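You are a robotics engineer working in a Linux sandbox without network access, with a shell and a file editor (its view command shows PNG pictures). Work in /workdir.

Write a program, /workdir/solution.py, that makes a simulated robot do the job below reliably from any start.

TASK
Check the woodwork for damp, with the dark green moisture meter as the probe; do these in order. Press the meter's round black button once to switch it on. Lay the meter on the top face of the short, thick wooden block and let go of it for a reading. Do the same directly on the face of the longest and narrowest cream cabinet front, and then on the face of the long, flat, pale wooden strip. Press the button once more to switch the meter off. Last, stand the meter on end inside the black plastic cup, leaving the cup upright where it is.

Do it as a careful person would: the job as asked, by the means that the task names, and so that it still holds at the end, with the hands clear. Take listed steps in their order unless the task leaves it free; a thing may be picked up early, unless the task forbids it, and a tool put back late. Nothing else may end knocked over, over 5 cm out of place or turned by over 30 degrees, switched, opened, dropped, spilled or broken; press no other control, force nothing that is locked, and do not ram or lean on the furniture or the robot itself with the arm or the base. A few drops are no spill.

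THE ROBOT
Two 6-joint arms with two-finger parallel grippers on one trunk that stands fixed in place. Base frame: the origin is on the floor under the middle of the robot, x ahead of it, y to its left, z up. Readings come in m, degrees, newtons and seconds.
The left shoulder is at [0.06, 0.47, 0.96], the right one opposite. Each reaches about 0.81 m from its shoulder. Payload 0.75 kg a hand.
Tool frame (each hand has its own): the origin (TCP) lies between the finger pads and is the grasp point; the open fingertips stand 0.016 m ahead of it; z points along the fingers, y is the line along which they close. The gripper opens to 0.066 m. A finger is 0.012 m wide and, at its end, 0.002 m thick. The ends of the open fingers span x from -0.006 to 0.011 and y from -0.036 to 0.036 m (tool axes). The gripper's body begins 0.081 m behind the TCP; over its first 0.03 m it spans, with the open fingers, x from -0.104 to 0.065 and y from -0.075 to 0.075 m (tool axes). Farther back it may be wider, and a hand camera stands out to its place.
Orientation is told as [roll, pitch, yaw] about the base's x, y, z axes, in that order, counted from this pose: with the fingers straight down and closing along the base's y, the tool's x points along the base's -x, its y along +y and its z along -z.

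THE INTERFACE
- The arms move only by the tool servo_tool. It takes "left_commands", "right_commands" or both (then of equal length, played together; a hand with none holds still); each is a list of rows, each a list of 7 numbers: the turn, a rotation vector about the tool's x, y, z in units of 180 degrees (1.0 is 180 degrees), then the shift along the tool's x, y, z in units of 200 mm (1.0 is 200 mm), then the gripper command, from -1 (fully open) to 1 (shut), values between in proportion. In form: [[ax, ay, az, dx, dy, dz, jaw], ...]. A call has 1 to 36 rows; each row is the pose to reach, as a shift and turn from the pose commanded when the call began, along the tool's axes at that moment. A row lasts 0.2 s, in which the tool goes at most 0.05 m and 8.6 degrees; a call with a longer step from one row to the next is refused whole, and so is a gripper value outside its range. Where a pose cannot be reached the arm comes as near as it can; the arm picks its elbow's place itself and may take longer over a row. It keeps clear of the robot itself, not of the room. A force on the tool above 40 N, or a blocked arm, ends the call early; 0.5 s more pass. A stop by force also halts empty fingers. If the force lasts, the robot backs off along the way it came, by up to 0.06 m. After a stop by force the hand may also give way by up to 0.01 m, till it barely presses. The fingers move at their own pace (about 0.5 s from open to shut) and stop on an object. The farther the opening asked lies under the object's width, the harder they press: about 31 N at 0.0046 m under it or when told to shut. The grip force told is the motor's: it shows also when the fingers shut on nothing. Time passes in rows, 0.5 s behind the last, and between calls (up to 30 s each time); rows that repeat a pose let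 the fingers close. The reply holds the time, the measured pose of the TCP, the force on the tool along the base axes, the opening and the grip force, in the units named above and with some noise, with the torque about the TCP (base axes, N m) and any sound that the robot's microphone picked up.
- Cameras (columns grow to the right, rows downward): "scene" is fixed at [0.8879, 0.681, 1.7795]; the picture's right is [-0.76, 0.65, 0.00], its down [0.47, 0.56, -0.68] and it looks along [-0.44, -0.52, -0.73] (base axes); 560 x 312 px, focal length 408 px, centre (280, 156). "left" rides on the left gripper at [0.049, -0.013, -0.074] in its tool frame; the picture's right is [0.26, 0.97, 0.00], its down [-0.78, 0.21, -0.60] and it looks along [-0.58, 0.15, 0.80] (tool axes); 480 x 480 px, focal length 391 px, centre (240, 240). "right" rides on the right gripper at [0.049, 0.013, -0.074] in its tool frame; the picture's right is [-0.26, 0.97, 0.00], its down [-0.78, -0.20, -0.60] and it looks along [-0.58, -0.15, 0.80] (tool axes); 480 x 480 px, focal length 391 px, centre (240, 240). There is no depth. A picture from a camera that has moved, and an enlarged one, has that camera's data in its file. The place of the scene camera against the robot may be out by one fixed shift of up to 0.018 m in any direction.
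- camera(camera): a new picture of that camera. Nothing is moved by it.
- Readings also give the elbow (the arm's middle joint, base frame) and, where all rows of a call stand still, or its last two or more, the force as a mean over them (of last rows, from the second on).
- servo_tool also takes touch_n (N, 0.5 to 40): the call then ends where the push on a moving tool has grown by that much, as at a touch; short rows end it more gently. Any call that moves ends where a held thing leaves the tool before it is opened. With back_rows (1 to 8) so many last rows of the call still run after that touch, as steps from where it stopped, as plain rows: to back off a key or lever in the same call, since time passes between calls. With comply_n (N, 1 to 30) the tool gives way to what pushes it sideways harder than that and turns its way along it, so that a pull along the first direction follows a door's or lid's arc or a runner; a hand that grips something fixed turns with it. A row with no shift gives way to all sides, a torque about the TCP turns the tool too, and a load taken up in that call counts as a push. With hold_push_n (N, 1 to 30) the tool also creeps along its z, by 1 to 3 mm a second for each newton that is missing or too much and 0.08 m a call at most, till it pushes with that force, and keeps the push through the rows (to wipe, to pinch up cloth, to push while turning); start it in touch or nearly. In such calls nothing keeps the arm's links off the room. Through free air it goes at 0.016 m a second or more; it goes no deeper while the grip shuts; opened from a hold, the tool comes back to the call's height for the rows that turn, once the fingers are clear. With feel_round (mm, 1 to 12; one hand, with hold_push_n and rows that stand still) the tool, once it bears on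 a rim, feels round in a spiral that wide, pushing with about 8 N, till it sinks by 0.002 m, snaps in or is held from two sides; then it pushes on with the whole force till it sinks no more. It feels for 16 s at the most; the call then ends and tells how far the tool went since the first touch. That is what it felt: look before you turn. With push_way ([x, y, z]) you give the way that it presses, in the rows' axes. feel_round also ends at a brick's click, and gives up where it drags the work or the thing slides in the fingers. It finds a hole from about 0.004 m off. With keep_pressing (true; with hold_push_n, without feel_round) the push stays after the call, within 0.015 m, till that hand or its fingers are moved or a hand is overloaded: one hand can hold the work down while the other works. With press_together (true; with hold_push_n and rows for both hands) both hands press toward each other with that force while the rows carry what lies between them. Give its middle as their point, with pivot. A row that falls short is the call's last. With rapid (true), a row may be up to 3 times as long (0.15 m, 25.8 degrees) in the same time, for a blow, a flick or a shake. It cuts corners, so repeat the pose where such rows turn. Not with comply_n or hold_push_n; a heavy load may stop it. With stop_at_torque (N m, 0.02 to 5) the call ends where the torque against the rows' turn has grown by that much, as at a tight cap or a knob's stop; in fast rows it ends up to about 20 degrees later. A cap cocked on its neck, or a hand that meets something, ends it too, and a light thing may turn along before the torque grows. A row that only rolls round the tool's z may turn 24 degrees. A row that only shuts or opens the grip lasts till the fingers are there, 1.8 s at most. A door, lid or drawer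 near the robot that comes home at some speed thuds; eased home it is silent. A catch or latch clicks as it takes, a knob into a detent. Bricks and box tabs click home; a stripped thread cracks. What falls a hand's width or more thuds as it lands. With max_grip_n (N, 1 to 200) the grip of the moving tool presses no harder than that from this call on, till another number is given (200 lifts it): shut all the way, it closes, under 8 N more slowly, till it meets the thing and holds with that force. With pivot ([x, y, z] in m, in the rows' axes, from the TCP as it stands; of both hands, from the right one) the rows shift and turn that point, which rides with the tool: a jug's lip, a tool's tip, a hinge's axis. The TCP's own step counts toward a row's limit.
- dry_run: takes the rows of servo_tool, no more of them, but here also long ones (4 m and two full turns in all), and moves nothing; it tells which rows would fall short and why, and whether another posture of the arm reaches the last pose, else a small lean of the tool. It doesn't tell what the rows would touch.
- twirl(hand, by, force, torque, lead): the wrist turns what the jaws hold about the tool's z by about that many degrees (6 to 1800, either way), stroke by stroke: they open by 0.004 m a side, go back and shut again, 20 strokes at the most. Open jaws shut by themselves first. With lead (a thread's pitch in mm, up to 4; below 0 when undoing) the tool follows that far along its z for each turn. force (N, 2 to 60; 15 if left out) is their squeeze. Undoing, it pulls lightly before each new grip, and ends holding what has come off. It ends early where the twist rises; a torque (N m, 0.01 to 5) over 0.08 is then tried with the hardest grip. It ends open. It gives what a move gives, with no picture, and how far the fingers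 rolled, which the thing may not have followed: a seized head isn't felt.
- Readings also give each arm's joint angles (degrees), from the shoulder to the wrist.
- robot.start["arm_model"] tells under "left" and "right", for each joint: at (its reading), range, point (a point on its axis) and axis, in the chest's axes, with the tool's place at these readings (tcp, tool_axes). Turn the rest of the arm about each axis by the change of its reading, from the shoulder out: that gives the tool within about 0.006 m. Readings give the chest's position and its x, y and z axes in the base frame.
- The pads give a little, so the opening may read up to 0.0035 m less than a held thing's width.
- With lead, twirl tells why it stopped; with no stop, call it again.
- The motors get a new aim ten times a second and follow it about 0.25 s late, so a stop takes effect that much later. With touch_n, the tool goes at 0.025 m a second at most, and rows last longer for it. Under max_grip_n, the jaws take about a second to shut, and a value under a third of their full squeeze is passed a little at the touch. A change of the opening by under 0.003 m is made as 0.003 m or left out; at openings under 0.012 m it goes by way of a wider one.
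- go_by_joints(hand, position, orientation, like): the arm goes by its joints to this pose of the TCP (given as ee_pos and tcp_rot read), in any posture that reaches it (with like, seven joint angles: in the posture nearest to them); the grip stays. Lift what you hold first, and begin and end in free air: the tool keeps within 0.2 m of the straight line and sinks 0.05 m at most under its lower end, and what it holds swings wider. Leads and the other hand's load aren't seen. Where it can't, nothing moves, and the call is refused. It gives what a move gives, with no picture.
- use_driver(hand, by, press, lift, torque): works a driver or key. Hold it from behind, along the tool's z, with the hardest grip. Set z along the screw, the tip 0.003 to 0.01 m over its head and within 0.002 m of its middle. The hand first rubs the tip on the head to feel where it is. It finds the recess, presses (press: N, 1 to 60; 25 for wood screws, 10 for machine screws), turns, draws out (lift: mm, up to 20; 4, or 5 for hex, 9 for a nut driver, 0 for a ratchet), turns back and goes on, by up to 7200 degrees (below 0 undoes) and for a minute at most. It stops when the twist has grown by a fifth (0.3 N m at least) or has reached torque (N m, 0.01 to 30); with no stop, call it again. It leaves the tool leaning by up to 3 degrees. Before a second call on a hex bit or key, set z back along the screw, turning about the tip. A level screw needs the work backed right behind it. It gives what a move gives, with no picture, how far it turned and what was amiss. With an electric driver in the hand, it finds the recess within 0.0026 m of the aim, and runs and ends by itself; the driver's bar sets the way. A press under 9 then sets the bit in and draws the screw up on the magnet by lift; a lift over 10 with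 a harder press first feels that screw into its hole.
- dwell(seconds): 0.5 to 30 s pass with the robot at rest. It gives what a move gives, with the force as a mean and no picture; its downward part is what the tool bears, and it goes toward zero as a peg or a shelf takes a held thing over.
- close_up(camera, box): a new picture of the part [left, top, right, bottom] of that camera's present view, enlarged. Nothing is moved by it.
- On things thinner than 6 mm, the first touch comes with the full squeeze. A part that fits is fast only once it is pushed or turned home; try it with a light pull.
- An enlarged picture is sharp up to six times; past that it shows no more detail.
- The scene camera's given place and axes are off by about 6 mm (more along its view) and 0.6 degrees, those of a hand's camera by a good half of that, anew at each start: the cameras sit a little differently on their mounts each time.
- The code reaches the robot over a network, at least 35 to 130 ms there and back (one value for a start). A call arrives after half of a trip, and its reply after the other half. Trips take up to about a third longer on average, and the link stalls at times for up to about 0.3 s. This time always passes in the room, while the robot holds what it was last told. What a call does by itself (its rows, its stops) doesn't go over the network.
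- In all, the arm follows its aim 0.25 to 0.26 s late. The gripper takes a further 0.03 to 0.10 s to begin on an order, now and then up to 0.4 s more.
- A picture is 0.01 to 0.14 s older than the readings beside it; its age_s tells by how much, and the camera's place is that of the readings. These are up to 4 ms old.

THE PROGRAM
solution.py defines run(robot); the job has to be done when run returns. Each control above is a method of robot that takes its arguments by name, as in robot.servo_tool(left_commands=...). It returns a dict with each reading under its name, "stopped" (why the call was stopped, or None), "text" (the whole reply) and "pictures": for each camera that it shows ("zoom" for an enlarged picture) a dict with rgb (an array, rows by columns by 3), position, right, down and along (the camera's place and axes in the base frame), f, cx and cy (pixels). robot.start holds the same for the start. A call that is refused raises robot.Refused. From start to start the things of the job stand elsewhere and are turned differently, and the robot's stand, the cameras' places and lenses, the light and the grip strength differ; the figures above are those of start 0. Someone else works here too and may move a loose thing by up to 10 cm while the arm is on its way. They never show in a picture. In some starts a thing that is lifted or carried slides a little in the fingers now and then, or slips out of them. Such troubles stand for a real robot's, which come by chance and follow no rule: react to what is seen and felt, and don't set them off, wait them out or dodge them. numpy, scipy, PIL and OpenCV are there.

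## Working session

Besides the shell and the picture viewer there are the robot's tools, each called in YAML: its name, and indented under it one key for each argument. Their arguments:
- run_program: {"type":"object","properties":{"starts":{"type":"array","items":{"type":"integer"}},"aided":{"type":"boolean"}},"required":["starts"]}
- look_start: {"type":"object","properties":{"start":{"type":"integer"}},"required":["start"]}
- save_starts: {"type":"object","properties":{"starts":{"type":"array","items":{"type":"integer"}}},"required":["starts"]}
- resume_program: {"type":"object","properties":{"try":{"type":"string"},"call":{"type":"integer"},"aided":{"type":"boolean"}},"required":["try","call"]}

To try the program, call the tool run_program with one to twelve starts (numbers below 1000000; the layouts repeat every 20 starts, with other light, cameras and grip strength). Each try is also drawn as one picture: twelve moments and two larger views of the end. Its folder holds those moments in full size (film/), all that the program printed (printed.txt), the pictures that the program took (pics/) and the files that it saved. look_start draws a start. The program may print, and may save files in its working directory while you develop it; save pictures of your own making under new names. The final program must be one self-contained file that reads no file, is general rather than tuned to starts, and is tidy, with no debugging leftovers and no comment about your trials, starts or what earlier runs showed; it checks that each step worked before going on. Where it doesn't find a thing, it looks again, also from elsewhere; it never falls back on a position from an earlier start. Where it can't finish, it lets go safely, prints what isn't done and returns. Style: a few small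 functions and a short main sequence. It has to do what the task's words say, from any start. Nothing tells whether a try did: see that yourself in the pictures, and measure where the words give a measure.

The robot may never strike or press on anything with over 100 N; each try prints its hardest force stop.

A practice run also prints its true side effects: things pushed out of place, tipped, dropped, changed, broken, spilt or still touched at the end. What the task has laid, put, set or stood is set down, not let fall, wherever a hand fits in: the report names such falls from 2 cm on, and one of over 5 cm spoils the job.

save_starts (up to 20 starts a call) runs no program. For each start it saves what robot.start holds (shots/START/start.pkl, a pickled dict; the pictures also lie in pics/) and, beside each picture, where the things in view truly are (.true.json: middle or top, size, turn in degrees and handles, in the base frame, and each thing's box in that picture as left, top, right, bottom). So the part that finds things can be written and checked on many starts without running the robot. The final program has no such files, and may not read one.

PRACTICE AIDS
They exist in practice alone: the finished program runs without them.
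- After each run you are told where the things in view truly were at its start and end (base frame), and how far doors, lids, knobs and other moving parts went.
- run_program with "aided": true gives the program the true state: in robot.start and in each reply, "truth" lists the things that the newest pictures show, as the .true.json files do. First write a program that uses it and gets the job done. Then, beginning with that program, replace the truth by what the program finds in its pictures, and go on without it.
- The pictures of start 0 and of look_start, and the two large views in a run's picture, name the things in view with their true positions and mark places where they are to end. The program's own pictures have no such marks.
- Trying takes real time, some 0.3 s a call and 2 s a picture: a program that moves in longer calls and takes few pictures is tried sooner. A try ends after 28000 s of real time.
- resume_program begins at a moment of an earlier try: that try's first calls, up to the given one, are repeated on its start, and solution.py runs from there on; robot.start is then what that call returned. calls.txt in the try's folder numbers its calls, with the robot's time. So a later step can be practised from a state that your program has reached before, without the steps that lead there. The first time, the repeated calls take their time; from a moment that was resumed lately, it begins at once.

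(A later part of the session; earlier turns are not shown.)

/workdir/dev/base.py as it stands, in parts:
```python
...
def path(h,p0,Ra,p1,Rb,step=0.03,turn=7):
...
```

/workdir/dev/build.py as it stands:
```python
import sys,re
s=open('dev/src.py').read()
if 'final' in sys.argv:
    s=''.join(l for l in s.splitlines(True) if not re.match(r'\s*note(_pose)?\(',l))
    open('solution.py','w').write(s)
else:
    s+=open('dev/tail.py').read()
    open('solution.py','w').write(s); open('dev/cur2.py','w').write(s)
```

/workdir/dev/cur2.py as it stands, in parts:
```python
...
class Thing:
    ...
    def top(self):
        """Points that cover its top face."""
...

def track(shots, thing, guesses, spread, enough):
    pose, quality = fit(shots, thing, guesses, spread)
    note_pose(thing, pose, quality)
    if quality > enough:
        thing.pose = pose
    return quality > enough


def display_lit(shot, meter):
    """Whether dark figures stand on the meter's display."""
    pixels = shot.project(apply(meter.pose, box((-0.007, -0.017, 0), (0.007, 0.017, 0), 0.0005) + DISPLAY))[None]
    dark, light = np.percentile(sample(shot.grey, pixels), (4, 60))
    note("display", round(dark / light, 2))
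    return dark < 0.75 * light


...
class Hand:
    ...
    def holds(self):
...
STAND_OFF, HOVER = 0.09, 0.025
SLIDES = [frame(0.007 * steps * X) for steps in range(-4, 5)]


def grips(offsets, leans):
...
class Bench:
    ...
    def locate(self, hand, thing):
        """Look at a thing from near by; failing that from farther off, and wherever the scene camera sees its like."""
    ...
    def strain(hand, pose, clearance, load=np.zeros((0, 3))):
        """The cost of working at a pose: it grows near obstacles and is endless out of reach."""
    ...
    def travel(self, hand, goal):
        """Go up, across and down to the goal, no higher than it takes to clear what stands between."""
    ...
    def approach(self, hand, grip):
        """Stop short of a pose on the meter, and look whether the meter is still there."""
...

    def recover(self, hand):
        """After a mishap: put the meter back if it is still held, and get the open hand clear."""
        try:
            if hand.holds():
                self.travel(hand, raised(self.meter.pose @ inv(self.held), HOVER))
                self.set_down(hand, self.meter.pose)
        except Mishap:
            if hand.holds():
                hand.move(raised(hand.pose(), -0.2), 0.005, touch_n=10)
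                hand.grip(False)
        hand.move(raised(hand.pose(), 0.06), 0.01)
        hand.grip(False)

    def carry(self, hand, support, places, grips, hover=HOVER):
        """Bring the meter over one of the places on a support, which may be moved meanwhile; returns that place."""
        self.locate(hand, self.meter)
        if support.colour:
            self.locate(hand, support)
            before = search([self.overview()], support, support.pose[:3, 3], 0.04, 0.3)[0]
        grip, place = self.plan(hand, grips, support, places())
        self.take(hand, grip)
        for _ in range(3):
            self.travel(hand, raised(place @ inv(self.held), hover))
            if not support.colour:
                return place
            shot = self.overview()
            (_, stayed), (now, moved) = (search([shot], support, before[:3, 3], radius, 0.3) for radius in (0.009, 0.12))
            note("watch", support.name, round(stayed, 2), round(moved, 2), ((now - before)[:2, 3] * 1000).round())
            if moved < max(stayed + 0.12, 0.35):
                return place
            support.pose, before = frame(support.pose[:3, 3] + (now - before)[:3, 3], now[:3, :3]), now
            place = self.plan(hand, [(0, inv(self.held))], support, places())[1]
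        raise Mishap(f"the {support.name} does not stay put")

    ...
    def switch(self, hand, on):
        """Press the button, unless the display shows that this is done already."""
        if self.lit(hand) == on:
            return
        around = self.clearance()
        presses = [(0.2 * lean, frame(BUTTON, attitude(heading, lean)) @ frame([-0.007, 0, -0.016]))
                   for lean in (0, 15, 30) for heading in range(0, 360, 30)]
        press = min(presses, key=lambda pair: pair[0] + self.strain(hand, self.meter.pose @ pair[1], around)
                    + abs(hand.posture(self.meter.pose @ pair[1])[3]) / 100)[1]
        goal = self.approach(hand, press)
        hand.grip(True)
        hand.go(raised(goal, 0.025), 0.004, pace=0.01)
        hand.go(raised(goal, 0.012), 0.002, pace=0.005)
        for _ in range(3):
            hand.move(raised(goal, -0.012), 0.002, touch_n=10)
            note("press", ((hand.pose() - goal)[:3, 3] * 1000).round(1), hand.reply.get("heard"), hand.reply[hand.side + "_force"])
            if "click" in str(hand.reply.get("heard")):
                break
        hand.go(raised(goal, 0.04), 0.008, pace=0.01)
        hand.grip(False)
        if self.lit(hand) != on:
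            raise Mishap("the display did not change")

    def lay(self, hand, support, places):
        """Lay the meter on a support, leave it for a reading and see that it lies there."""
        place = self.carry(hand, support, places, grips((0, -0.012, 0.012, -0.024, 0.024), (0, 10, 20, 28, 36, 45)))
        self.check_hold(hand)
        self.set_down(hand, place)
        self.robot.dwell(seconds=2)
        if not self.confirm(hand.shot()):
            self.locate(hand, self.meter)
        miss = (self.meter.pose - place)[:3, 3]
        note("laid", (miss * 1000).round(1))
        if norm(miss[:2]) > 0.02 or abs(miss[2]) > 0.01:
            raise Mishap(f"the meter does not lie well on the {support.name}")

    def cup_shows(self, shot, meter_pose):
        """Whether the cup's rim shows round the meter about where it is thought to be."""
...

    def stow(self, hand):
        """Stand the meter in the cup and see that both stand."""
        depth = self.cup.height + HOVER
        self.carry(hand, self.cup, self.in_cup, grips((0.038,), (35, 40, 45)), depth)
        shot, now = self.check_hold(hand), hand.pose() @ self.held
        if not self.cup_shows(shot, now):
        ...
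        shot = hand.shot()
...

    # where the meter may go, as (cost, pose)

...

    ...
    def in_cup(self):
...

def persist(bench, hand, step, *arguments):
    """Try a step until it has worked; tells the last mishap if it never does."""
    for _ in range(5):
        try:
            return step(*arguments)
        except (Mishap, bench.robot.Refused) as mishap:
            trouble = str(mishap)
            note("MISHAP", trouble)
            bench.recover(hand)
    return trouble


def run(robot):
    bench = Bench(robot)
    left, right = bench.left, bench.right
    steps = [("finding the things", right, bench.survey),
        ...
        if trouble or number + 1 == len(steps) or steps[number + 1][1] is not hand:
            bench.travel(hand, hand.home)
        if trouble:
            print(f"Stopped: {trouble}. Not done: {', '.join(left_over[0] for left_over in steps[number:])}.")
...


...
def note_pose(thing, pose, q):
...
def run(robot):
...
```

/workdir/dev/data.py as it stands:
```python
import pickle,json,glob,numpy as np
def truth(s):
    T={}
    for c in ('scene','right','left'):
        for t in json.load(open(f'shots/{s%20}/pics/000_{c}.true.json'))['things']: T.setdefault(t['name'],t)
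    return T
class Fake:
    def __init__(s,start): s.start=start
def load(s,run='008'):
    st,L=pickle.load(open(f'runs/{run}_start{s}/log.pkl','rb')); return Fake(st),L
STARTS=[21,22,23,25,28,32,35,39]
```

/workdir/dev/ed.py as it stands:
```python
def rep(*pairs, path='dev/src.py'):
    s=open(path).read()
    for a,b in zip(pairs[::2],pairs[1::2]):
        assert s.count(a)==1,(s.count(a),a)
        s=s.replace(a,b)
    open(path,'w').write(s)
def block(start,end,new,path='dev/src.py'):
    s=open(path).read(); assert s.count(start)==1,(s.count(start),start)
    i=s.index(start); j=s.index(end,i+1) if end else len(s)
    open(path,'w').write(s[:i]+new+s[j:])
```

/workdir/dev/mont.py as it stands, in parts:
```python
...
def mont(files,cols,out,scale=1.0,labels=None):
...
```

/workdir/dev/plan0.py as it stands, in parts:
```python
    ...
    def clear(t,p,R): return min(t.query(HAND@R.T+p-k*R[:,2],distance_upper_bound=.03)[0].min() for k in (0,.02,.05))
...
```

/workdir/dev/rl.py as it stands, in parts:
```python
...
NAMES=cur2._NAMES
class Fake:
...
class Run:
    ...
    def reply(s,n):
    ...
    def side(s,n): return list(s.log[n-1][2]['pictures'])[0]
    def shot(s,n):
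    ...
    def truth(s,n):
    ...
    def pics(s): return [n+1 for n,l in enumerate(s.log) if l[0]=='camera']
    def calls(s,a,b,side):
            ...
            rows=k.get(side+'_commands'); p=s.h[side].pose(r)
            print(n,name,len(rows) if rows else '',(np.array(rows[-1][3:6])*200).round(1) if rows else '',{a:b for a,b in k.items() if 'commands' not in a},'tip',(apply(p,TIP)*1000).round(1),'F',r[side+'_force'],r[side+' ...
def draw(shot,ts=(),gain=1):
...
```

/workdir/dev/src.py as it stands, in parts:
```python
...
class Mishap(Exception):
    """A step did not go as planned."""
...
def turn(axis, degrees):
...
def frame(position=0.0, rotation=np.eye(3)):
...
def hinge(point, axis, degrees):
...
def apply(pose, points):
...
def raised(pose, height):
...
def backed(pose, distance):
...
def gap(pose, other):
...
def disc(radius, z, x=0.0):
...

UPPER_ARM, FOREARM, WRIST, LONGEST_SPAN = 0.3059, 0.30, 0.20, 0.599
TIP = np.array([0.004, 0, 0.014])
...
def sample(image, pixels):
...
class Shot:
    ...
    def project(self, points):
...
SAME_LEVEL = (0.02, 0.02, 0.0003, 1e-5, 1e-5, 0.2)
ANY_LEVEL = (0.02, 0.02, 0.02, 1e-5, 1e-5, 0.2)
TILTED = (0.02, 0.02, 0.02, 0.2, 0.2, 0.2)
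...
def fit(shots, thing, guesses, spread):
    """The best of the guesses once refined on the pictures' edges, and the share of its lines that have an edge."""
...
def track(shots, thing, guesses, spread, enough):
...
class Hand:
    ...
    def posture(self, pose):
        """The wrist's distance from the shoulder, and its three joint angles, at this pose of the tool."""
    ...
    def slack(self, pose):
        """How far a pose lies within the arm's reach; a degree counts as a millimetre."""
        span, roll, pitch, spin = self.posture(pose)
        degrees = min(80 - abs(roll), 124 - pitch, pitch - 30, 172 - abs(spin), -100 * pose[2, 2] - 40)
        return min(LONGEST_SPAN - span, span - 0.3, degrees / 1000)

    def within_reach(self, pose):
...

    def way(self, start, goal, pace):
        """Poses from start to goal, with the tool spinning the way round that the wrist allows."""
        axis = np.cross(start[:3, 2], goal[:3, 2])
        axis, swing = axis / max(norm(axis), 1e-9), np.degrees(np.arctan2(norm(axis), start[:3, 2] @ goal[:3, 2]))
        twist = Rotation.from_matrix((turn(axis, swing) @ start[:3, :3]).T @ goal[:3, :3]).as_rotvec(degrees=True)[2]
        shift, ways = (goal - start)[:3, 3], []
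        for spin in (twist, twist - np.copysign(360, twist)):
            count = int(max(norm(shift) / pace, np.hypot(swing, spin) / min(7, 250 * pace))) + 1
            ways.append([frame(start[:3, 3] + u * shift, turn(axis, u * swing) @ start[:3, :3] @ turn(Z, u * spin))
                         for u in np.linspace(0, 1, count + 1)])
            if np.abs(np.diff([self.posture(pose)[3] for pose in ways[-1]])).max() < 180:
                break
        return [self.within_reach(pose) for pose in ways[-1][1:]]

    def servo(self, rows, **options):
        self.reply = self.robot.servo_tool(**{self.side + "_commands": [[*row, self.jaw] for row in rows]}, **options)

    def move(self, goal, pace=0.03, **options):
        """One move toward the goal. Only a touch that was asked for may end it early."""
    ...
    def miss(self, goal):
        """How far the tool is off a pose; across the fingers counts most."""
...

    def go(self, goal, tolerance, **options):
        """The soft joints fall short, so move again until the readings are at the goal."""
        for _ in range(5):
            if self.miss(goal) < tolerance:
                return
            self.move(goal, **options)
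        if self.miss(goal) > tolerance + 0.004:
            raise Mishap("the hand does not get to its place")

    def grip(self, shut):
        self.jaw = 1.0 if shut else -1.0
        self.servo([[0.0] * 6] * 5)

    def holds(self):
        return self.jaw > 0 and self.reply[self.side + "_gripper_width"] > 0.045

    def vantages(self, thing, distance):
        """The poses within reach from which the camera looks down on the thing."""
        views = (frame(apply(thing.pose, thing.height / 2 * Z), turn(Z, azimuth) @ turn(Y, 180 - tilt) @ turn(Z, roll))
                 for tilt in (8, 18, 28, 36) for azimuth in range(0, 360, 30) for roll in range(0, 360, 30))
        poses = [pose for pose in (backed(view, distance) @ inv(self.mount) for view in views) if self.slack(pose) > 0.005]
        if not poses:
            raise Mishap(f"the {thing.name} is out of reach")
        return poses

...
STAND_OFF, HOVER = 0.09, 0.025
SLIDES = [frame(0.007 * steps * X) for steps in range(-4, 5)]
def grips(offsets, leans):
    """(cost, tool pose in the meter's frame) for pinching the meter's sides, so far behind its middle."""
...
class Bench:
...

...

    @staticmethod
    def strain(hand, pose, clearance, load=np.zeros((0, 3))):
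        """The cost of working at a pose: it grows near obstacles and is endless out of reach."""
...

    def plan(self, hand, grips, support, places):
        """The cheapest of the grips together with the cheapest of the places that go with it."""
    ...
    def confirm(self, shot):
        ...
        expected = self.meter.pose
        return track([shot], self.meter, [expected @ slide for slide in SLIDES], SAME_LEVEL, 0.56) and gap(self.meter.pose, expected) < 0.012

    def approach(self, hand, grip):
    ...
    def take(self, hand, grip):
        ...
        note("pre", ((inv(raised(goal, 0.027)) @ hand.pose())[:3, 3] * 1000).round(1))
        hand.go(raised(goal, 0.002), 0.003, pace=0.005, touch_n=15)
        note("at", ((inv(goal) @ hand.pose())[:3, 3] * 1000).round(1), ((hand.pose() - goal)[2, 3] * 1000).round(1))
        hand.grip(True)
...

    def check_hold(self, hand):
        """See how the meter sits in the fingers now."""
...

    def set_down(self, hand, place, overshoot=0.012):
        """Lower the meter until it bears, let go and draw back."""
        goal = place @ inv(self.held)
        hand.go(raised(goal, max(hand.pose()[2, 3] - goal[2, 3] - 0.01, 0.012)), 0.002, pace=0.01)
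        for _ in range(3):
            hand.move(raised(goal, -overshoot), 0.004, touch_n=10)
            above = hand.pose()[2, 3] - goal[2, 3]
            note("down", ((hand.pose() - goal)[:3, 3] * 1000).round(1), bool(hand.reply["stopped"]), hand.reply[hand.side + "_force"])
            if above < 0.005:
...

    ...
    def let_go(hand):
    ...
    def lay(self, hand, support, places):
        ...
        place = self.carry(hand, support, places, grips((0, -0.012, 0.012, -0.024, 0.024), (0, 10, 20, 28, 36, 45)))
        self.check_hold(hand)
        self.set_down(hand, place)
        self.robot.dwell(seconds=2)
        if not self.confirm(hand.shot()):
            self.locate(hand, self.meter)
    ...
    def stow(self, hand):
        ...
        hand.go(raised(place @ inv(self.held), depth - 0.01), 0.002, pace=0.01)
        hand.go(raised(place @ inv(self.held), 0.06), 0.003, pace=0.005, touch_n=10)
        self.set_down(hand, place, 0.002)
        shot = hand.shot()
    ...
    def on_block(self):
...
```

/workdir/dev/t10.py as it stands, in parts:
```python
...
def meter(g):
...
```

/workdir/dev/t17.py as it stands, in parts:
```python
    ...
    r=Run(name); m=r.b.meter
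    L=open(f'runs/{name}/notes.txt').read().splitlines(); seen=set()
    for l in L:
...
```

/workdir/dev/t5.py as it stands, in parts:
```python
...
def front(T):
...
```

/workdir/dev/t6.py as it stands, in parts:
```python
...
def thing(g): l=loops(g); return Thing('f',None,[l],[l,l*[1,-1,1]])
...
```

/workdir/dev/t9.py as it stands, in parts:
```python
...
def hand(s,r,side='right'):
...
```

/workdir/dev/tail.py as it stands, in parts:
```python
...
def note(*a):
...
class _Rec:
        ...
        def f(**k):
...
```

```bash
cd /workdir; cat > /tmp/e.py <<'E'
import sys; sys.path.insert(0,'dev')
from ed import *
block('    def way(self, start, goal, pace):','    def servo(self', '''    def way(self, start, goal, pace):
        """Poses on a straight line from start to goal, with the wrist's last joint turning evenly."""
        axis = np.cross(start[:3, 2], goal[:3, 2])
        axis, swing = axis / max(norm(axis), 1e-9), np.degrees(np.arctan2(norm(axis), start[:3, 2] @ goal[:3, 2]))
        spins = [self.posture(self.within_reach(pose))[3] for pose in (start, goal)]

        def between(share):
            pose = self.within_reach(frame((start + share * (goal - start))[:3, 3], turn(axis, share * swing) @ start[:3, :3]))
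            return pose @ frame(0, turn(Z, np.interp(share, (0, 1), spins) - self.posture(pose)[3]))
        trial = np.array([between(share) for share in np.linspace(0, 1, 13)])
        steps = inv(trial[:-1]) @ trial[1:]
        turns = np.degrees(Rotation.from_matrix(steps[:, :3, :3]).magnitude())
        count = int(12 * max(norm(steps[:, :3, 3], axis=1).max() / pace, turns.max() / min(7.5, 250 * pace))) + 1
        return [between(row / count) for row in range(1, count + 1)]

''')
rep('172 - abs(spin)','165 - abs(spin)')
E
python3 /tmp/e.py; python3 dev/build.py
cat > dev/t18.py <<'E'
import sys; sys.path.insert(0,'dev')
from rl import *
import data
cur2.note=lambda *a:None
def setup(s):
    st=pickle.load(open(f'shots/{s}/start.pkl','rb')); b=Bench(Fake(st)); T=data.truth(s)
    for t in (b.meter,b.block,b.strip,b.cup,b.front):
        x=T[NAMES[t.name]]; t.pose=frame([*x['centre'][:2],x['centre'][2]-t.height/2],turn(Z,x['yaw']+(90 if t.name=='meter' else 0)))
    if abs(b.front.pose[0,0])>.5: b.front.pose=b.front.pose@frame(0,turn(Z,90))
    if abs(b.strip.pose[0,0])>.5: b.strip.pose=b.strip.pose@frame(0,turn(Z,90))
    return b
if __name__=='__main__':
  G=grips((0, -0.012, 0.012, -0.024, 0.024), (0, 10, 20, 28, 36, 45))
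  for s in range(20):
    b=setup(s); h=b.right; m=b.meter.pose
    out=f"{s:2d} m {m[:2,3].round(3)} {np.degrees(np.arctan2(m[1,0],m[0,0])):4.0f} blk {b.block.pose[:2,3].round(3)} d {norm((b.block.pose[:3,3]-h.shoulder)[:2]):.3f} cup {b.cup.pose[:2,3].round(3)} d {norm((b.cup.pose[:3,3]-h.shoulder)[:2]):.3f} | "
    for lean in (20,28,36,45):
        gs=grips((0,),(lean,))
        a=[min(h.slack(f(m@g)) for f in (lambda p:p,lambda p:raised(p,HOVER),lambda p:backed(p,STAND_OFF))) for _,g in gs]
        c=[max(min(h.slack(f(p@g)) for f in (lambda p:p,lambda p:raised(p,HOVER),lambda p:backed(p,STAND_OFF))) for _,p in b.on_block()) for _,g in gs]
        out+=f"{max(a)*1000:4.0f}/{max(c)*1000:3.0f} "
    print(out)
E
python3 dev/t18.py
```

```text
 0 m [ 0.457 -0.256]  -33 blk [ 0.682 -0.27 ] d 0.653 cup [ 0.555 -0.129] d 0.601 |   26/  1   24/ 27   25/ 24   24/ 28 
 1 m [ 0.423 -0.377]   -7 blk [ 0.681 -0.377] d 0.628 cup [ 0.555 -0.279] d 0.530 |    5/ 26    0/ 29   -0/ 31   -9/ 29 
 2 m [ 0.584 -0.352]  179 blk [ 0.731 -0.353] d 0.681 cup [ 0.555 -0.229] d 0.551 |   17/-37    5/ -7   -6/ 18  -15/ 19 
 3 m [ 0.62  -0.289]   -7 blk [ 0.73 -0.3 ] d 0.691 cup [ 0.605 -0.179] d 0.618 |   27/-43   16/-14    6/ 15   -2/ 18 
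 4 m [ 0.582 -0.356]  160 blk [ 0.727 -0.327] d 0.682 cup [ 0.555 -0.228] d 0.551 |   22/-25   13/  4    6/ 22    3/ 24 
 5 m [ 0.456 -0.229]   25 blk [ 0.663 -0.247] d 0.643 cup [ 0.605 -0.129] d 0.643 |    8/  2   -4/ 27  -16/ 24  -24/ 30 
 6 m [ 0.404 -0.354]  -46 blk [ 0.723 -0.318] d 0.680 cup [ 0.555 -0.229] d 0.550 |   33/-26   29/  4   25/ 19   24/ 21 
 7 m [ 0.466 -0.225]  -86 blk [ 0.646 -0.255] d 0.624 cup [ 0.555 -0.129] d 0.601 |   28/ 22   27/ 31   27/ 28   26/ 31 
 8 m [ 0.39  -0.327] -128 blk [ 0.646 -0.375] d 0.594 cup [ 0.555 -0.229] d 0.551 |    7/ 35    5/ 35    4/ 40   -2/ 31 
 9 m [ 0.466 -0.253]   18 blk [ 0.695 -0.244] d 0.674 cup [ 0.555 -0.129] d 0.601 |    8/-26   -3/  3  -14/ 20  -19/ 22 
10 m [ 0.452 -0.232]  -18 blk [ 0.744 -0.269] d 0.713 cup [ 0.605 -0.129] d 0.643 |   21/-54   17/-25   16/  4   17/ 15 
11 m [ 0.513 -0.395] -133 blk [ 0.683 -0.363] d 0.632 cup [ 0.555 -0.278] d 0.531 |   16/ 22   10/ 31    6/ 28    7/ 31 
12 m [ 0.409 -0.273] -167 blk [ 0.723 -0.332] d 0.677 cup [ 0.555 -0.179] d 0.574 |    5/-20   -3/  9   -5/ 21  -22/ 22 
13 m [ 0.41  -0.342]  120 blk [ 0.725 -0.338] d 0.678 cup [ 0.555 -0.229] d 0.550 |   36/-25   37/  5   34/ 19   31/ 19 
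14 m [ 0.411 -0.332]  124 blk [ 0.654 -0.351] d 0.606 cup [ 0.555 -0.228] d 0.551 |   38/ 36   36/ 34   33/ 39   31/ 31 
15 m [ 0.413 -0.258]   27 blk [ 0.703 -0.21 ] d 0.694 cup [ 0.555 -0.129] d 0.601 |    4/-36   -8/ -6  -17/ 19  -38/ 18 
16 m [ 0.424 -0.344]   85 blk [ 0.734 -0.324] d 0.690 cup [ 0.555 -0.229] d 0.550 |   35/-34   30/ -4   26/ 18   25/ 21 
17 m [ 0.514 -0.277]  168 blk [ 0.704 -0.324] d 0.660 cup [ 0.605 -0.179] d 0.618 |   18/ -4   11/ 25    6/ 25    5/ 26 
18 m [ 0.416 -0.285]  148 blk [ 0.623 -0.299] d 0.588 cup [ 0.555 -0.179] d 0.574 |   31/ 37   25/ 39   21/ 40   22/ 31 
19 m [ 0.536 -0.256]    0 blk [ 0.754 -0.274] d 0.721 cup [ 0.555 -0.129] d 0.601 |   18/-62    7/-33   -1/ -5   -5/ 14 
```

```bash
cd /workdir; cat > /tmp/e.py <<'E'
import sys; sys.path.insert(0,'dev')
from ed import *
rep('min(80 - abs(roll), 124 - pitch, pitch - 30,','min(95 - abs(roll), 124 - pitch, pitch - 20,',
    'if self.slack(pose) > 0.005]','if self.slack(pose) > 0.014]',
    '0.20, 0.599','0.20, 0.602')
# moves
block('    def go(self, goal, tolerance','    def grip(self', '''    def go(self, goal, tolerance, **options):
        """The soft joints fall short, so move again until the readings are at the goal."""
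        for _ in range(5):
            if self.miss(goal) < tolerance:
                return
            self.move(goal, **options)
        if self.miss(goal) > tolerance + 0.004:
            raise Mishap("the hand does not get to its place")

    def sink(self, goal, overshoot):
        """Feel the way down to the goal; tells how far above it the tool has stopped.

        The joints' friction can pass for a touch, so only a tool that sinks no farther is taken to bear on something.
        """
        above = self.pose()[2, 3] - goal[2, 3]
        for _ in range(30):
            self.move(raised(goal, -overshoot), 0.004, touch_n=12)
            before, above = above, self.pose()[2, 3] - goal[2, 3]
            note("sink", ((self.pose() - goal)[:3, 3] * 1000).round(1), bool(self.reply["stopped"]), self.reply[self.side + "_force"])
            if above < 0.004 or before - above < 0.001:
                break
        return above

''')
rep('''        hand.go(raised(goal, 0.002), 0.003, pace=0.005, touch_n=15)
''','''        if hand.sink(goal, 0) > 0.012:
            raise Mishap("the fingers do not get down beside the meter")
''')
block('    def set_down(self','    @staticmethod\n    def let_go','''    def set_down(self, hand, place, overshoot=0.012):
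        """Lower the meter until it bears, let go and draw back."""
        if abs(hand.sink(place @ inv(self.held), overshoot)) > 0.011:
            raise Mishap("the meter did not come to rest where it should")
        self.meter.pose = frame((hand.pose() @ self.held - place)[:3, 3] * [1, 1, 0]) @ place
        self.let_go(hand)

''')
rep('''        self.check_hold(hand)
        self.set_down(hand, place)
''','''        self.check_hold(hand)
        hand.go(raised(place @ inv(self.held), 0.014), 0.002, pace=0.01)
        self.set_down(hand, place)
''',
'''        hand.go(raised(place @ inv(self.held), 0.06), 0.003, pace=0.005, touch_n=10)
''','''        hand.move(raised(place @ inv(self.held), 0.065), 0.005)
        if hand.miss(raised(place @ inv(self.held), 0.065)) > 0.009:
            raise Mishap("the meter does not go into the cup")
        hand.move(raised(place @ inv(self.held), 0.015), 0.005)
''',
'''        return track([shot], self.meter, [expected @ slide for slide in SLIDES], SAME_LEVEL, 0.56) and gap(self.meter.pose, expected) < 0.012
''','''        return track([shot], self.meter, [expected @ slide for slide in SLIDES], ANY_LEVEL, 0.6) and gap(self.meter.pose, expected) < 0.018
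''',
'(0, 10, 20, 28, 36, 45)','(0, 10, 20, 26, 32, 38, 45)')
E
python3 /tmp/e.py; python3 dev/build.py
cat > dev/t19.py <<'E'
import sys; sys.path.insert(0,'dev')
from t18 import *
G=grips((0, -0.012, 0.012, -0.024, 0.024), (0, 10, 20, 26, 32, 38, 45))
msg=[]
cur2.note=lambda *a:msg.append(' '.join(map(str,a[3:])))
for s in range(20):
    b=setup(s); h=b.right; t=time.time()
    b.block.pose=frame([.01,0,0])@b.block.pose
    try:
        g,p=b.plan(h,G,b.block,b.on_block())
        print(s,msg[-1],'pick',np.round(h.posture(b.meter.pose@g),2),(inv(b.block.pose)@p)[0,3].round(3),len(h.vantages(b.block,.25)),len(h.vantages(b.meter,.25)),len(b.left.vantages(b.strip,.38)),round(time.time()-t,1))
    except Mishap as e: print(s,e)
E
python3 dev/t19.py
```

```text
0 1.9 lean 38 tip [0.    0.    0.013] posture [  0.57 -27.2   52.58  47.25] pick [  0.41 -47.11  55.12 105.89] 0.0 40 244 111 0.2
1 4.7 lean 26 tip [0.    0.    0.013] posture [ 0.57 -8.41 59.53 19.4 ] pick [  0.31 -25.2   28.72  47.81] 0.0 61 281 43 0.2
2 12.9 lean 32 tip [ 0.024 -0.     0.013] posture [ 0.57 -6.34 53.07 11.97] pick [  0.42 -21.2   27.12  34.56] 0.0 26 171 58 0.3
3 27.1 lean 38 tip [-0.024  0.     0.013] posture [  0.57 -18.75  48.16  31.17] pick [  0.46 -38.84  32.36  61.35] 0.0 20 112 68 0.2
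4 24.4 lean 26 tip [ 0.012 -0.     0.013] posture [ 0.59 -4.53 66.69 10.37] pick [  0.46 -23.41  44.28  53.52] -0.015 26 175 60 0.4
5 8.7 lean 26 tip [0.    0.    0.013] posture [ 0.58 -0.57 61.28  1.31] pick [ 0.39 -7.03 29.27 13.2 ] 0.0 53 237 88 0.3
6 3.5 lean 45 tip [0.    0.    0.013] posture [  0.57 -32.42  44.84  48.35] pick [  0.33 -55.86  58.67 125.73] 0.0 26 274 58 0.3
7 3.0 lean 38 tip [0.    0.    0.013] posture [  0.58  35.95  68.51 -71.47] pick [   0.44   45.66   57.45 -104.09] 0.0 64 229 111 0.3
8 3.6 lean 20 tip [0.    0.    0.013] posture [  0.56 -11.19  67.06  34.36] pick [  0.32  18.93  37.1  -48.54] 0.0 92 270 58 0.2
9 12.6 lean 32 tip [-0.012  0.     0.013] posture [ 0.58  2.96 53.51 -5.57] pick [  0.35 -21.08  20.46  31.57] 0.0 29 240 112 0.4
10 4.9 lean 45 tip [0.    0.    0.013] posture [  0.59  11.95  41.2  -16.96] pick [  0.38 -62.18  47.17 110.65] 0.0 10 239 88 0.3
11 3.3 lean 26 tip [0.    0.    0.013] posture [ 0.57 -4.49 59.1  10.25] pick [  0.41  28.45  41.19 -64.82] 0.0 59 236 43 0.2
12 8.7 lean 32 tip [0.    0.    0.013] posture [ 0.58 -6.02 54.41 11.39] pick [  0.31 -34.18  21.11  51.66] -0.015 26 271 84 0.3
13 3.8 lean 45 tip [0.    0.    0.013] posture [  0.58 -35.52  49.73  54.42] pick [  0.38 -47.45  69.31 129.03] 0.0 26 271 57 0.3
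14 3.3 lean 20 tip [0.    0.    0.013] posture [  0.57   6.57  66.3  -19.48] pick [  0.39 -23.88  57.59 101.29] 0.0 78 272 58 0.2
15 16.8 lean 26 tip [-0.024  0.     0.013] posture [ 0.59 -0.6  65.47  1.37] pick [ 0.32 -5.89 24.12 10.32] 0.015 19 275 110 0.3
16 4.2 lean 45 tip [0.    0.    0.013] posture [  0.57  25.87  41.01 -37.48] pick [   0.36   54.97   59.68 -123.75] -0.0 21 278 58 0.2
17 2.2 lean 32 tip [0.    0.    0.013] posture [ 0.58 -2.84 53.11  5.34] pick [  0.42 -36.74  37.93  69.74] 0.0 34 217 69 0.2
18 1.2 lean 20 tip [0.    0.    0.013] posture [  0.56 -12.44  67.2   38.7 ] pick [  0.39 -24.14  51.19  83.2 ] -0.0 99 268 84 0.2
19 8.6 lean 45 tip [0.    0.    0.013] posture [ 0.58 -9.6  38.34 13.52] pick [  0.4  -67.96  24.64  90.76] 0.015 9 185 111 0.3
```

```bash
cd /workdir; cat > /tmp/a.py <<'E'
import sys; sys.path.insert(0,'dev')
from rl import *
ims=[]
for nm in ('011_start21','011_start0','010_start21','010_start0'):
    try:
        r=Run(nm); n=r.pics()[-1]; sh=r.shot(n); ims+= [draw(sh,gain=1.5), cv2.cvtColor((sh.colours['green']*255).astype('u1'),cv2.COLOR_GRAY2BGR)]
    except Exception as e: print(nm,e)
mont(ims,4,'dev/o.png',.7)
E
python3 /tmp/a.py
```

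```text
(no output)
```

View /workdir/dev/o.png

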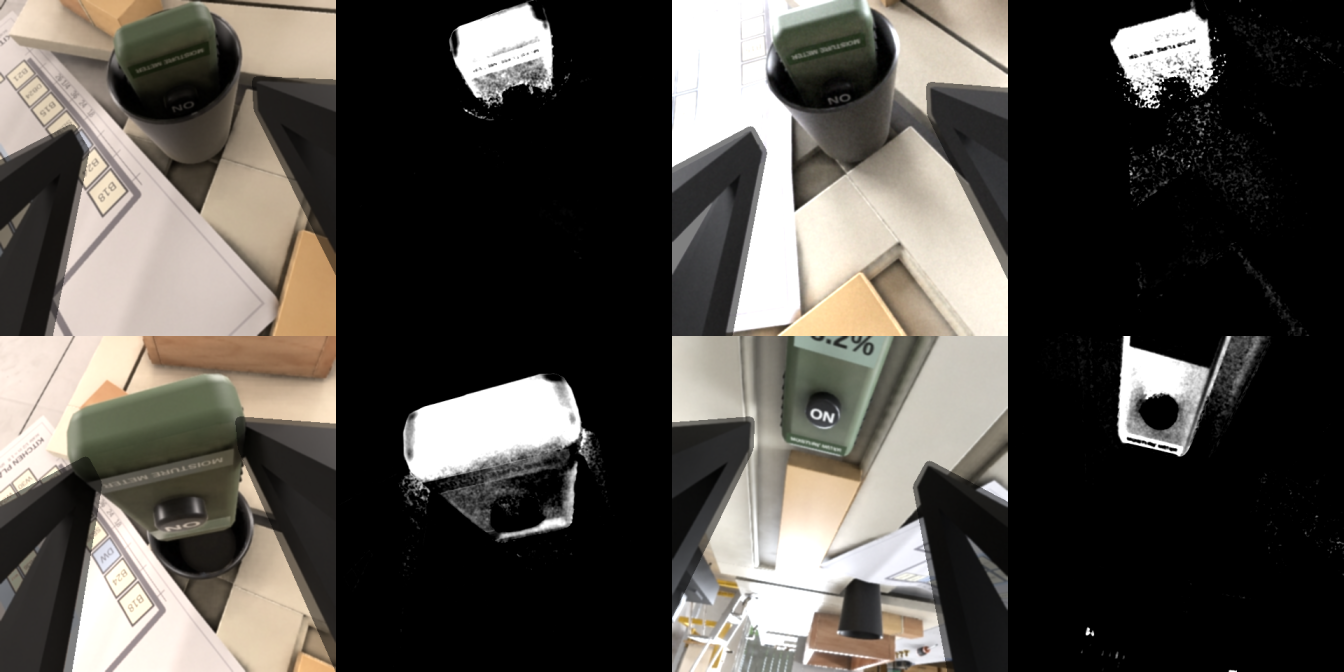

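```bash
cd /workdir; cat > dev/t20.py <<'E'
import sys; sys.path.insert(0,'dev')
from rl import *
import re
cur2.note=lambda *a:None
for name in sys.argv[1:]:
    r=Run(name); m=r.b.meter
    L=open(f'runs/{name}/notes.txt').read().splitlines(); seen=set()
    for l in L:
        g=re.match(r'\[(\d+) \d+s\]\s+(meter|cup) q ([\d.]+) at \[(.*?)\] yaw (-?\d+) err \[(.*?)\].* tilt (\d+)',l)
        if not g: continue
        n=int(g[1])
        if n in seen or r.log[n-1][0]!='camera' or r.side(n)=='scene' or n<60: continue
        seen.add(n); rep_=r.reply(n); side=r.side(n)
        if rep_[side+'_gripper_width']<0.06: continue
        sh=r.shot(n); at=np.array(g[4].split(),float)
        if g[2]=='cup' or int(g[7])>80:
            c=frame([*at[:2],.84]); pts=apply(c,np.vstack([disc(k,.1) for k in (.008,.016,.024)]))
            print(name,n,'CUP green',sample(sh.colours['green'],sh.project(pts)[None]).mean().round(2),g[2]); continue
        p=frame(at-0.013*Z,turn(Z,float(g[5]))); d=norm(at-sh.pose[:3,3])
        a,qa=fit([sh],m,[p@s for s in SLIDES[2:7]],ANY_LEVEL); b,qb=fit([sh],m,[a@hinge(.013*Z,ax,t) for ax,t in ((X,0),(X,12),(X,-12),(Y,8),(Y,-8))],TILTED)
        print(name,n,side[0],f"d {d:.2f} tilt {g[7]} level q{qa:.2f} tilted q{qb:.2f}",np.degrees(b[2,:2]).round(1),((apply(b,.013*Z)-apply(a,.013*Z))*1000).round())
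E
for r in 011_start0 011_start23; do python3 dev/t20.py $r > /tmp/$r.txt & done; wait; cat /tmp/011_start0.txt /tmp/011_start23.txt | cut -c10-
```

```text
0 62 r d 0.26 tilt 0 level q0.79 tilted q0.79 [2.4 4.4] [ 0.  0. -0.]
0 64 r d 0.26 tilt 0 level q0.77 tilted q0.75 [-0.5  3. ] [-1. -0.  5.]
0 71 r d 0.17 tilt 0 level q0.78 tilted q0.77 [-0.8  0.2] [-3.  3.  2.]
0 95 r d 0.19 tilt 0 level q0.76 tilted q0.82 [ 1.  -0.5] [-3.  1.  1.]
0 99 r d 0.23 tilt 0 level q0.77 tilted q0.79 [0.3 2.7] [ 0. -0. -0.]
0 102 r d 0.19 tilt 0 level q0.76 tilted q0.75 [ 1.2 -0.1] [-1.  1.  1.]
0 130 r d 0.18 tilt 0 level q0.87 tilted q0.91 [-1.  -0.3] [-0. -3.  1.]
0 134 l d 0.25 tilt 0 level q0.82 tilted q0.86 [-3.5 -0.6] [-1.  1.  3.]
0 137 l d 0.19 tilt 0 level q0.74 tilted q0.78 [-6.  -0.3] [-1.  2.  6.]
0 150 l d 0.27 tilt 14 level q0.75 tilted q0.83 [ -2.9 -13.6] [-1.  0.  2.]
0 153 l d 0.17 tilt 14 level q0.56 tilted q0.89 [  1.9 -10.8] [-0. -3.  6.]
0 178 l d 0.18 tilt 0 level q0.90 tilted q0.90 [-0.8  0.8] [ 0.  0. -1.]
0 181 l d 0.25 tilt 0 level q0.84 tilted q0.85 [-1.3  2.5] [ 0.  0. -1.]
0 189 l d 0.18 tilt 0 level q0.77 tilted q0.90 [-1.1  0.1] [ 0.  0. -0.]
0 211 l d 0.18 tilt 0 level q0.87 tilted q0.90 [-1.1  0. ] [-0.  2.  2.]
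0 216 r d 0.25 tilt 0 level q0.80 tilted q0.77 [2.4 0.9] [ 0.  0. -1.]
0 219 r d 0.19 tilt 0 level q0.77 tilted q0.81 [-0.9  0.6] [ 1.  3. -4.]
0 229 r d 0.24 tilt 0 level q0.74 tilted q0.74 [0.1 2.2] [ 0.  0. -0.]
0 231 r d 0.24 tilt 0 level q0.80 tilted q0.75 [ 2.2 -0.7] [-0.  1. -2.]
0 234 CUP green 0.05 cup
0 238 r d 0.21 tilt 0 level q0.84 tilted q0.81 [-0.5 -0.4] [ 0.  0. -0.]
0 277 r d 0.26 tilt 0 level q0.83 tilted q0.76 [ 1.4 -2.9] [-0. -1.  5.]
0 280 CUP green 0.04 cup
0 284 r d 0.22 tilt 0 level q0.86 tilted q0.87 [ 0.6 -0.4] [-0. -1.  1.]
0 300 r d 0.26 tilt 0 level q0.81 tilted q0.79 [-0.9  2.1] [ 0. -0.  3.]
0 303 CUP green 0.06 cup
0 307 r d 0.22 tilt 0 level q0.82 tilted q0.90 [-0.9 -0.1] [ 0.  2. -1.]
0 334 CUP green 0.92 meter
23 61 r d 0.26 tilt 0 level q0.79 tilted q0.77 [-0.5 -0. ] [-2.  1.  7.]
23 63 r d 0.26 tilt 0 level q0.82 tilted q0.76 [-0.3  0.3] [-2.  0.  7.]
23 71 r d 0.20 tilt 0 level q0.78 tilted q0.80 [-0.6 -0.1] [ 1. -0. -1.]
23 96 r d 0.19 tilt 0 level q0.72 tilted q0.75 [ 1.3 -0.1] [-2.  0.  1.]
23 100 r d 0.25 tilt 0 level q0.77 tilted q0.81 [-1.8  0.4] [-2. -1.  4.]
23 103 r d 0.20 tilt 0 level q0.73 tilted q0.75 [ 1.3 -0.2] [-1.  0.  0.]
23 123 r d 0.16 tilt 0 level q0.72 tilted q0.84 [-0.4 -0.5] [ 0.  6. -2.]
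23 126 r d 0.26 tilt 0 level q0.90 tilted q0.86 [-2.7 -2.7] [-0.  1. -1.]
23 131 l d 0.23 tilt 0 level q0.79 tilted q0.78 [-4.1  0.6] [0. 1. 3.]
23 134 l d 0.19 tilt 0 level q0.84 tilted q0.89 [-4.  -1.3] [-1.  3. -8.]
23 155 l d 0.17 tilt 0 level q0.91 tilted q0.93 [-0.7 -0.3] [-0.  0. -1.]
23 158 l d 0.25 tilt 0 level q0.82 tilted q0.81 [-3.5  0.1] [ 0.  0. -1.]
23 167 l d 0.17 tilt 0 level q0.90 tilted q0.87 [ 0.3 -0.7] [-0. -0. -0.]
23 192 l d 0.17 tilt 0 level q0.73 tilted q0.78 [-2.8 -0.9] [0. 4. 3.]
23 197 r d 0.25 tilt 0 level q0.86 tilted q0.84 [-3.9 -1.7] [-0.  1. -1.]
23 200 r d 0.19 tilt 0 level q0.82 tilted q0.85 [ 1.2 -0.7] [-0. -1.  1.]
23 210 r d 0.24 tilt 0 level q0.88 tilted q0.85 [-3.8 -0.7] [-0.  1. -3.]
23 213 r d 0.25 tilt 0 level q0.90 tilted q0.85 [-2.6  0.2] [ 0.  0. -2.]
23 216 CUP green 0.0 cup
23 220 r d 0.20 tilt 0 level q0.82 tilted q0.85 [ 1.  -0.3] [-0. -4.  2.]
23 252 r d 0.27 tilt 0 level q0.86 tilted q0.86 [-0.1 -2.7] [-0.  0. -0.]
23 255 CUP green 0.0 cup
23 259 r d 0.20 tilt 0 level q0.84 tilted q0.85 [ 1.  -0.2] [-0. -4.  2.]
23 291 r d 0.27 tilt 0 level q0.76 tilted q0.76 [-0.4  5.8] [ 1.  0. -1.]
23 294 CUP green 0.0 cup
23 298 r d 0.20 tilt 0 level q0.84 tilted q0.82 [ 0.8 -0.2] [-0. -4.  2.]
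23 303 r d 0.27 tilt 0 level q0.78 tilted q0.84 [3.7 4.3] [ 1. -1.  3.]
23 306 CUP green 0.0 cup
23 310 r d 0.21 tilt 0 level q0.82 tilted q0.79 [ 0.  -0.5] [-0. -0.  0.]
23 348 r d 0.27 tilt 0 level q0.83 tilted q0.79 [-3.9 -1.9] [-0.  0. -1.]
23 351 CUP green 0.0 cup
23 355 r d 0.21 tilt 0 level q0.86 tilted q0.84 [ 0.6 -0.2] [-0. -3.  1.]
```

```bash
cd /workdir; cat > /tmp/e.py <<'E'
import sys; sys.path.insert(0,'dev')
from ed import *
block('def track(shots','def display_lit','''def track(shots, thing, guesses, spread, enough):
    """Fit the thing and, if the pictures show it, bring its pose up to date. Only a plain tilt is believed."""
    pose, quality = fit(shots, thing, guesses, spread)
    if spread is TILTED and pose[2, 2] > 0.99:
        level = frame(pose[:3, 3], turn(Z, np.degrees(np.arctan2(pose[1, 0], pose[0, 0]))))
        pose, quality = fit(shots, thing, [level], ANY_LEVEL)
    note_pose(thing, pose, quality)
    if quality > enough:
        thing.pose = pose
    return quality > enough


''')
block('    def sink(self','    def grip(self','''    def sink(self, goal, overshoot):
        """Feel the way down to the goal; tells how far above it the tool has stopped.

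        The joints' friction can pass for a touch, so only a tool that sinks no farther is taken to bear on something.
        """
        heights = [np.inf, self.pose()[2, 3] - goal[2, 3]]
        while len(heights) < 3 or (heights[-1] > 0.004 and heights[-3] - heights[-1] > 0.002):
            self.move(raised(goal, -overshoot), 0.004, touch_n=12)
            heights.append(self.pose()[2, 3] - goal[2, 3])
        note("sink", len(heights) - 2, ((self.pose() - goal)[:3, 3] * 1000).round(1), bool(self.reply["stopped"]), self.reply[self.side + "_force"])
        return heights[-1]

''')
rep('''SLIDES = [frame(0.007 * steps * X) for steps in range(-4, 5)]
''','''SLIDES = [frame(0.007 * steps * X) for steps in range(-4, 5)]
ROCKS = [hinge(0.013 * Z, axis, degrees) for axis, degrees in ((X, 0), (X, -12), (X, 12), (Y, -8), (Y, 8))]
''')
rep('''        return track([shot], self.meter, [expected @ slide for slide in SLIDES], ANY_LEVEL, 0.6) and gap(self.meter.pose, expected) < 0.018
''','''        guess = fit([shot], self.meter, [expected @ slide for slide in SLIDES], ANY_LEVEL)[0]
        return track([shot], self.meter, [guess @ rock for rock in ROCKS], TILTED, 0.62) and gap(self.meter.pose, expected) < 0.018
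''')
block('    def recover(self','    def carry(self','''    def recover(self, hand):
        """After a mishap: put the meter back if it is still held, and get the open hand clear."""
        if hand.holds():
            try:
                self.travel(hand, raised(self.meter.pose @ inv(self.held), HOVER))
                self.set_down(hand, self.meter.pose)
            except Mishap:
                if hand.holds():
                    hand.sink(raised(hand.pose(), -0.2), 0)
                    hand.grip(False)
        elif hand.jaw > 0:
            self.meter.pose = frame([*hand.pose()[:2, 3], self.front.top()[0, 2]])
        hand.move(raised(hand.pose(), 0.06), 0.01)
        hand.grip(False)

    def park(self, hand):
        if hand.jaw > 0:
            self.recover(hand)
        self.travel(hand, hand.home)

''')
rep('''        press = min(presses, key=lambda pair: pair[0] + self.strain(hand, self.meter.pose @ pair[1], around)
                    + abs(hand.posture(self.meter.pose @ pair[1])[3]) / 100)[1]
        goal = self.approach(hand, press)
''','''        costs = [cost + self.strain(hand, self.meter.pose @ press, around) + abs(hand.posture(self.meter.pose @ press)[3]) / 100
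                 for cost, press in presses]
        if min(costs) == np.inf:
            raise Mishap("the button is out of reach")
        goal = self.approach(hand, presses[np.argmin(costs)][1])
''',
'''        if norm(miss[:2]) > 0.02 or abs(miss[2]) > 0.01:''','''        if norm(miss[:2]) > 0.02 or abs(miss[2]) > 0.012 or self.meter.pose[2, 2] < 0.99:''')
block('    def stow(self','    # where the meter may go','''    def cup_filled(self, shot):
        """Whether the meter's green shows in the mouth of the cup."""
        mouth = np.vstack([disc(radius, self.cup.height) for radius in (0.008, 0.016, 0.024)])
        note("green", sample(shot.colours["green"], shot.project(apply(self.cup.pose, mouth))[None]).mean())
        return sample(shot.colours["green"], shot.project(apply(self.cup.pose, mouth))[None]).mean() > 0.3

    def stow(self, hand):
        """Stand the meter in the cup, unless it is there already, and see that both stand."""
        if self.cup_filled(self.locate(hand, self.cup)):
            return
        self.carry(hand, self.cup, self.in_cup, grips((0.038,), (35, 40, 45)), self.cup.height + HOVER)
        shot, now = self.check_hold(hand), hand.pose() @ self.held
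        if not self.cup_shows(shot, now):
            raise Mishap("the cup does not show under the meter")
        place = min((pose for _, pose in self.in_cup()), key=lambda pose: norm((pose - now)[:3, :3]))
        hand.go(raised(place @ inv(self.held), self.cup.height + 0.012), 0.002, pace=0.01)
        self.set_down(hand, place, 0.003)
        shot = hand.shot()
        if not (self.cup_shows(shot, self.meter.pose) and self.cup_filled(shot)):
            raise Mishap("the meter does not stand in the cup")

''')
block('def persist(','def run(robot)','''def persist(bench, hand, step, *arguments):
    """Try a step until it has worked; tells the last mishap if it never does."""
    trouble = None
    for _ in range(6):
        try:
            if trouble:
                bench.recover(hand)
            return step(*arguments)
        except (Mishap, bench.robot.Refused) as mishap:
            trouble = str(mishap)
            note("MISHAP", trouble)
    return trouble


''')
rep('''            bench.travel(hand, hand.home)
        if trouble:''','''            persist(bench, hand, bench.park, hand)
        if trouble:''')
E
python3 /tmp/e.py; python3 dev/build.py; python3 -c "
import sys; sys.path.insert(0,'dev')
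import cur2"; python3 -m pyflakes dev/cur2.py 2>&1 | head
```

```text
python3.13: No module named pyflakes
```

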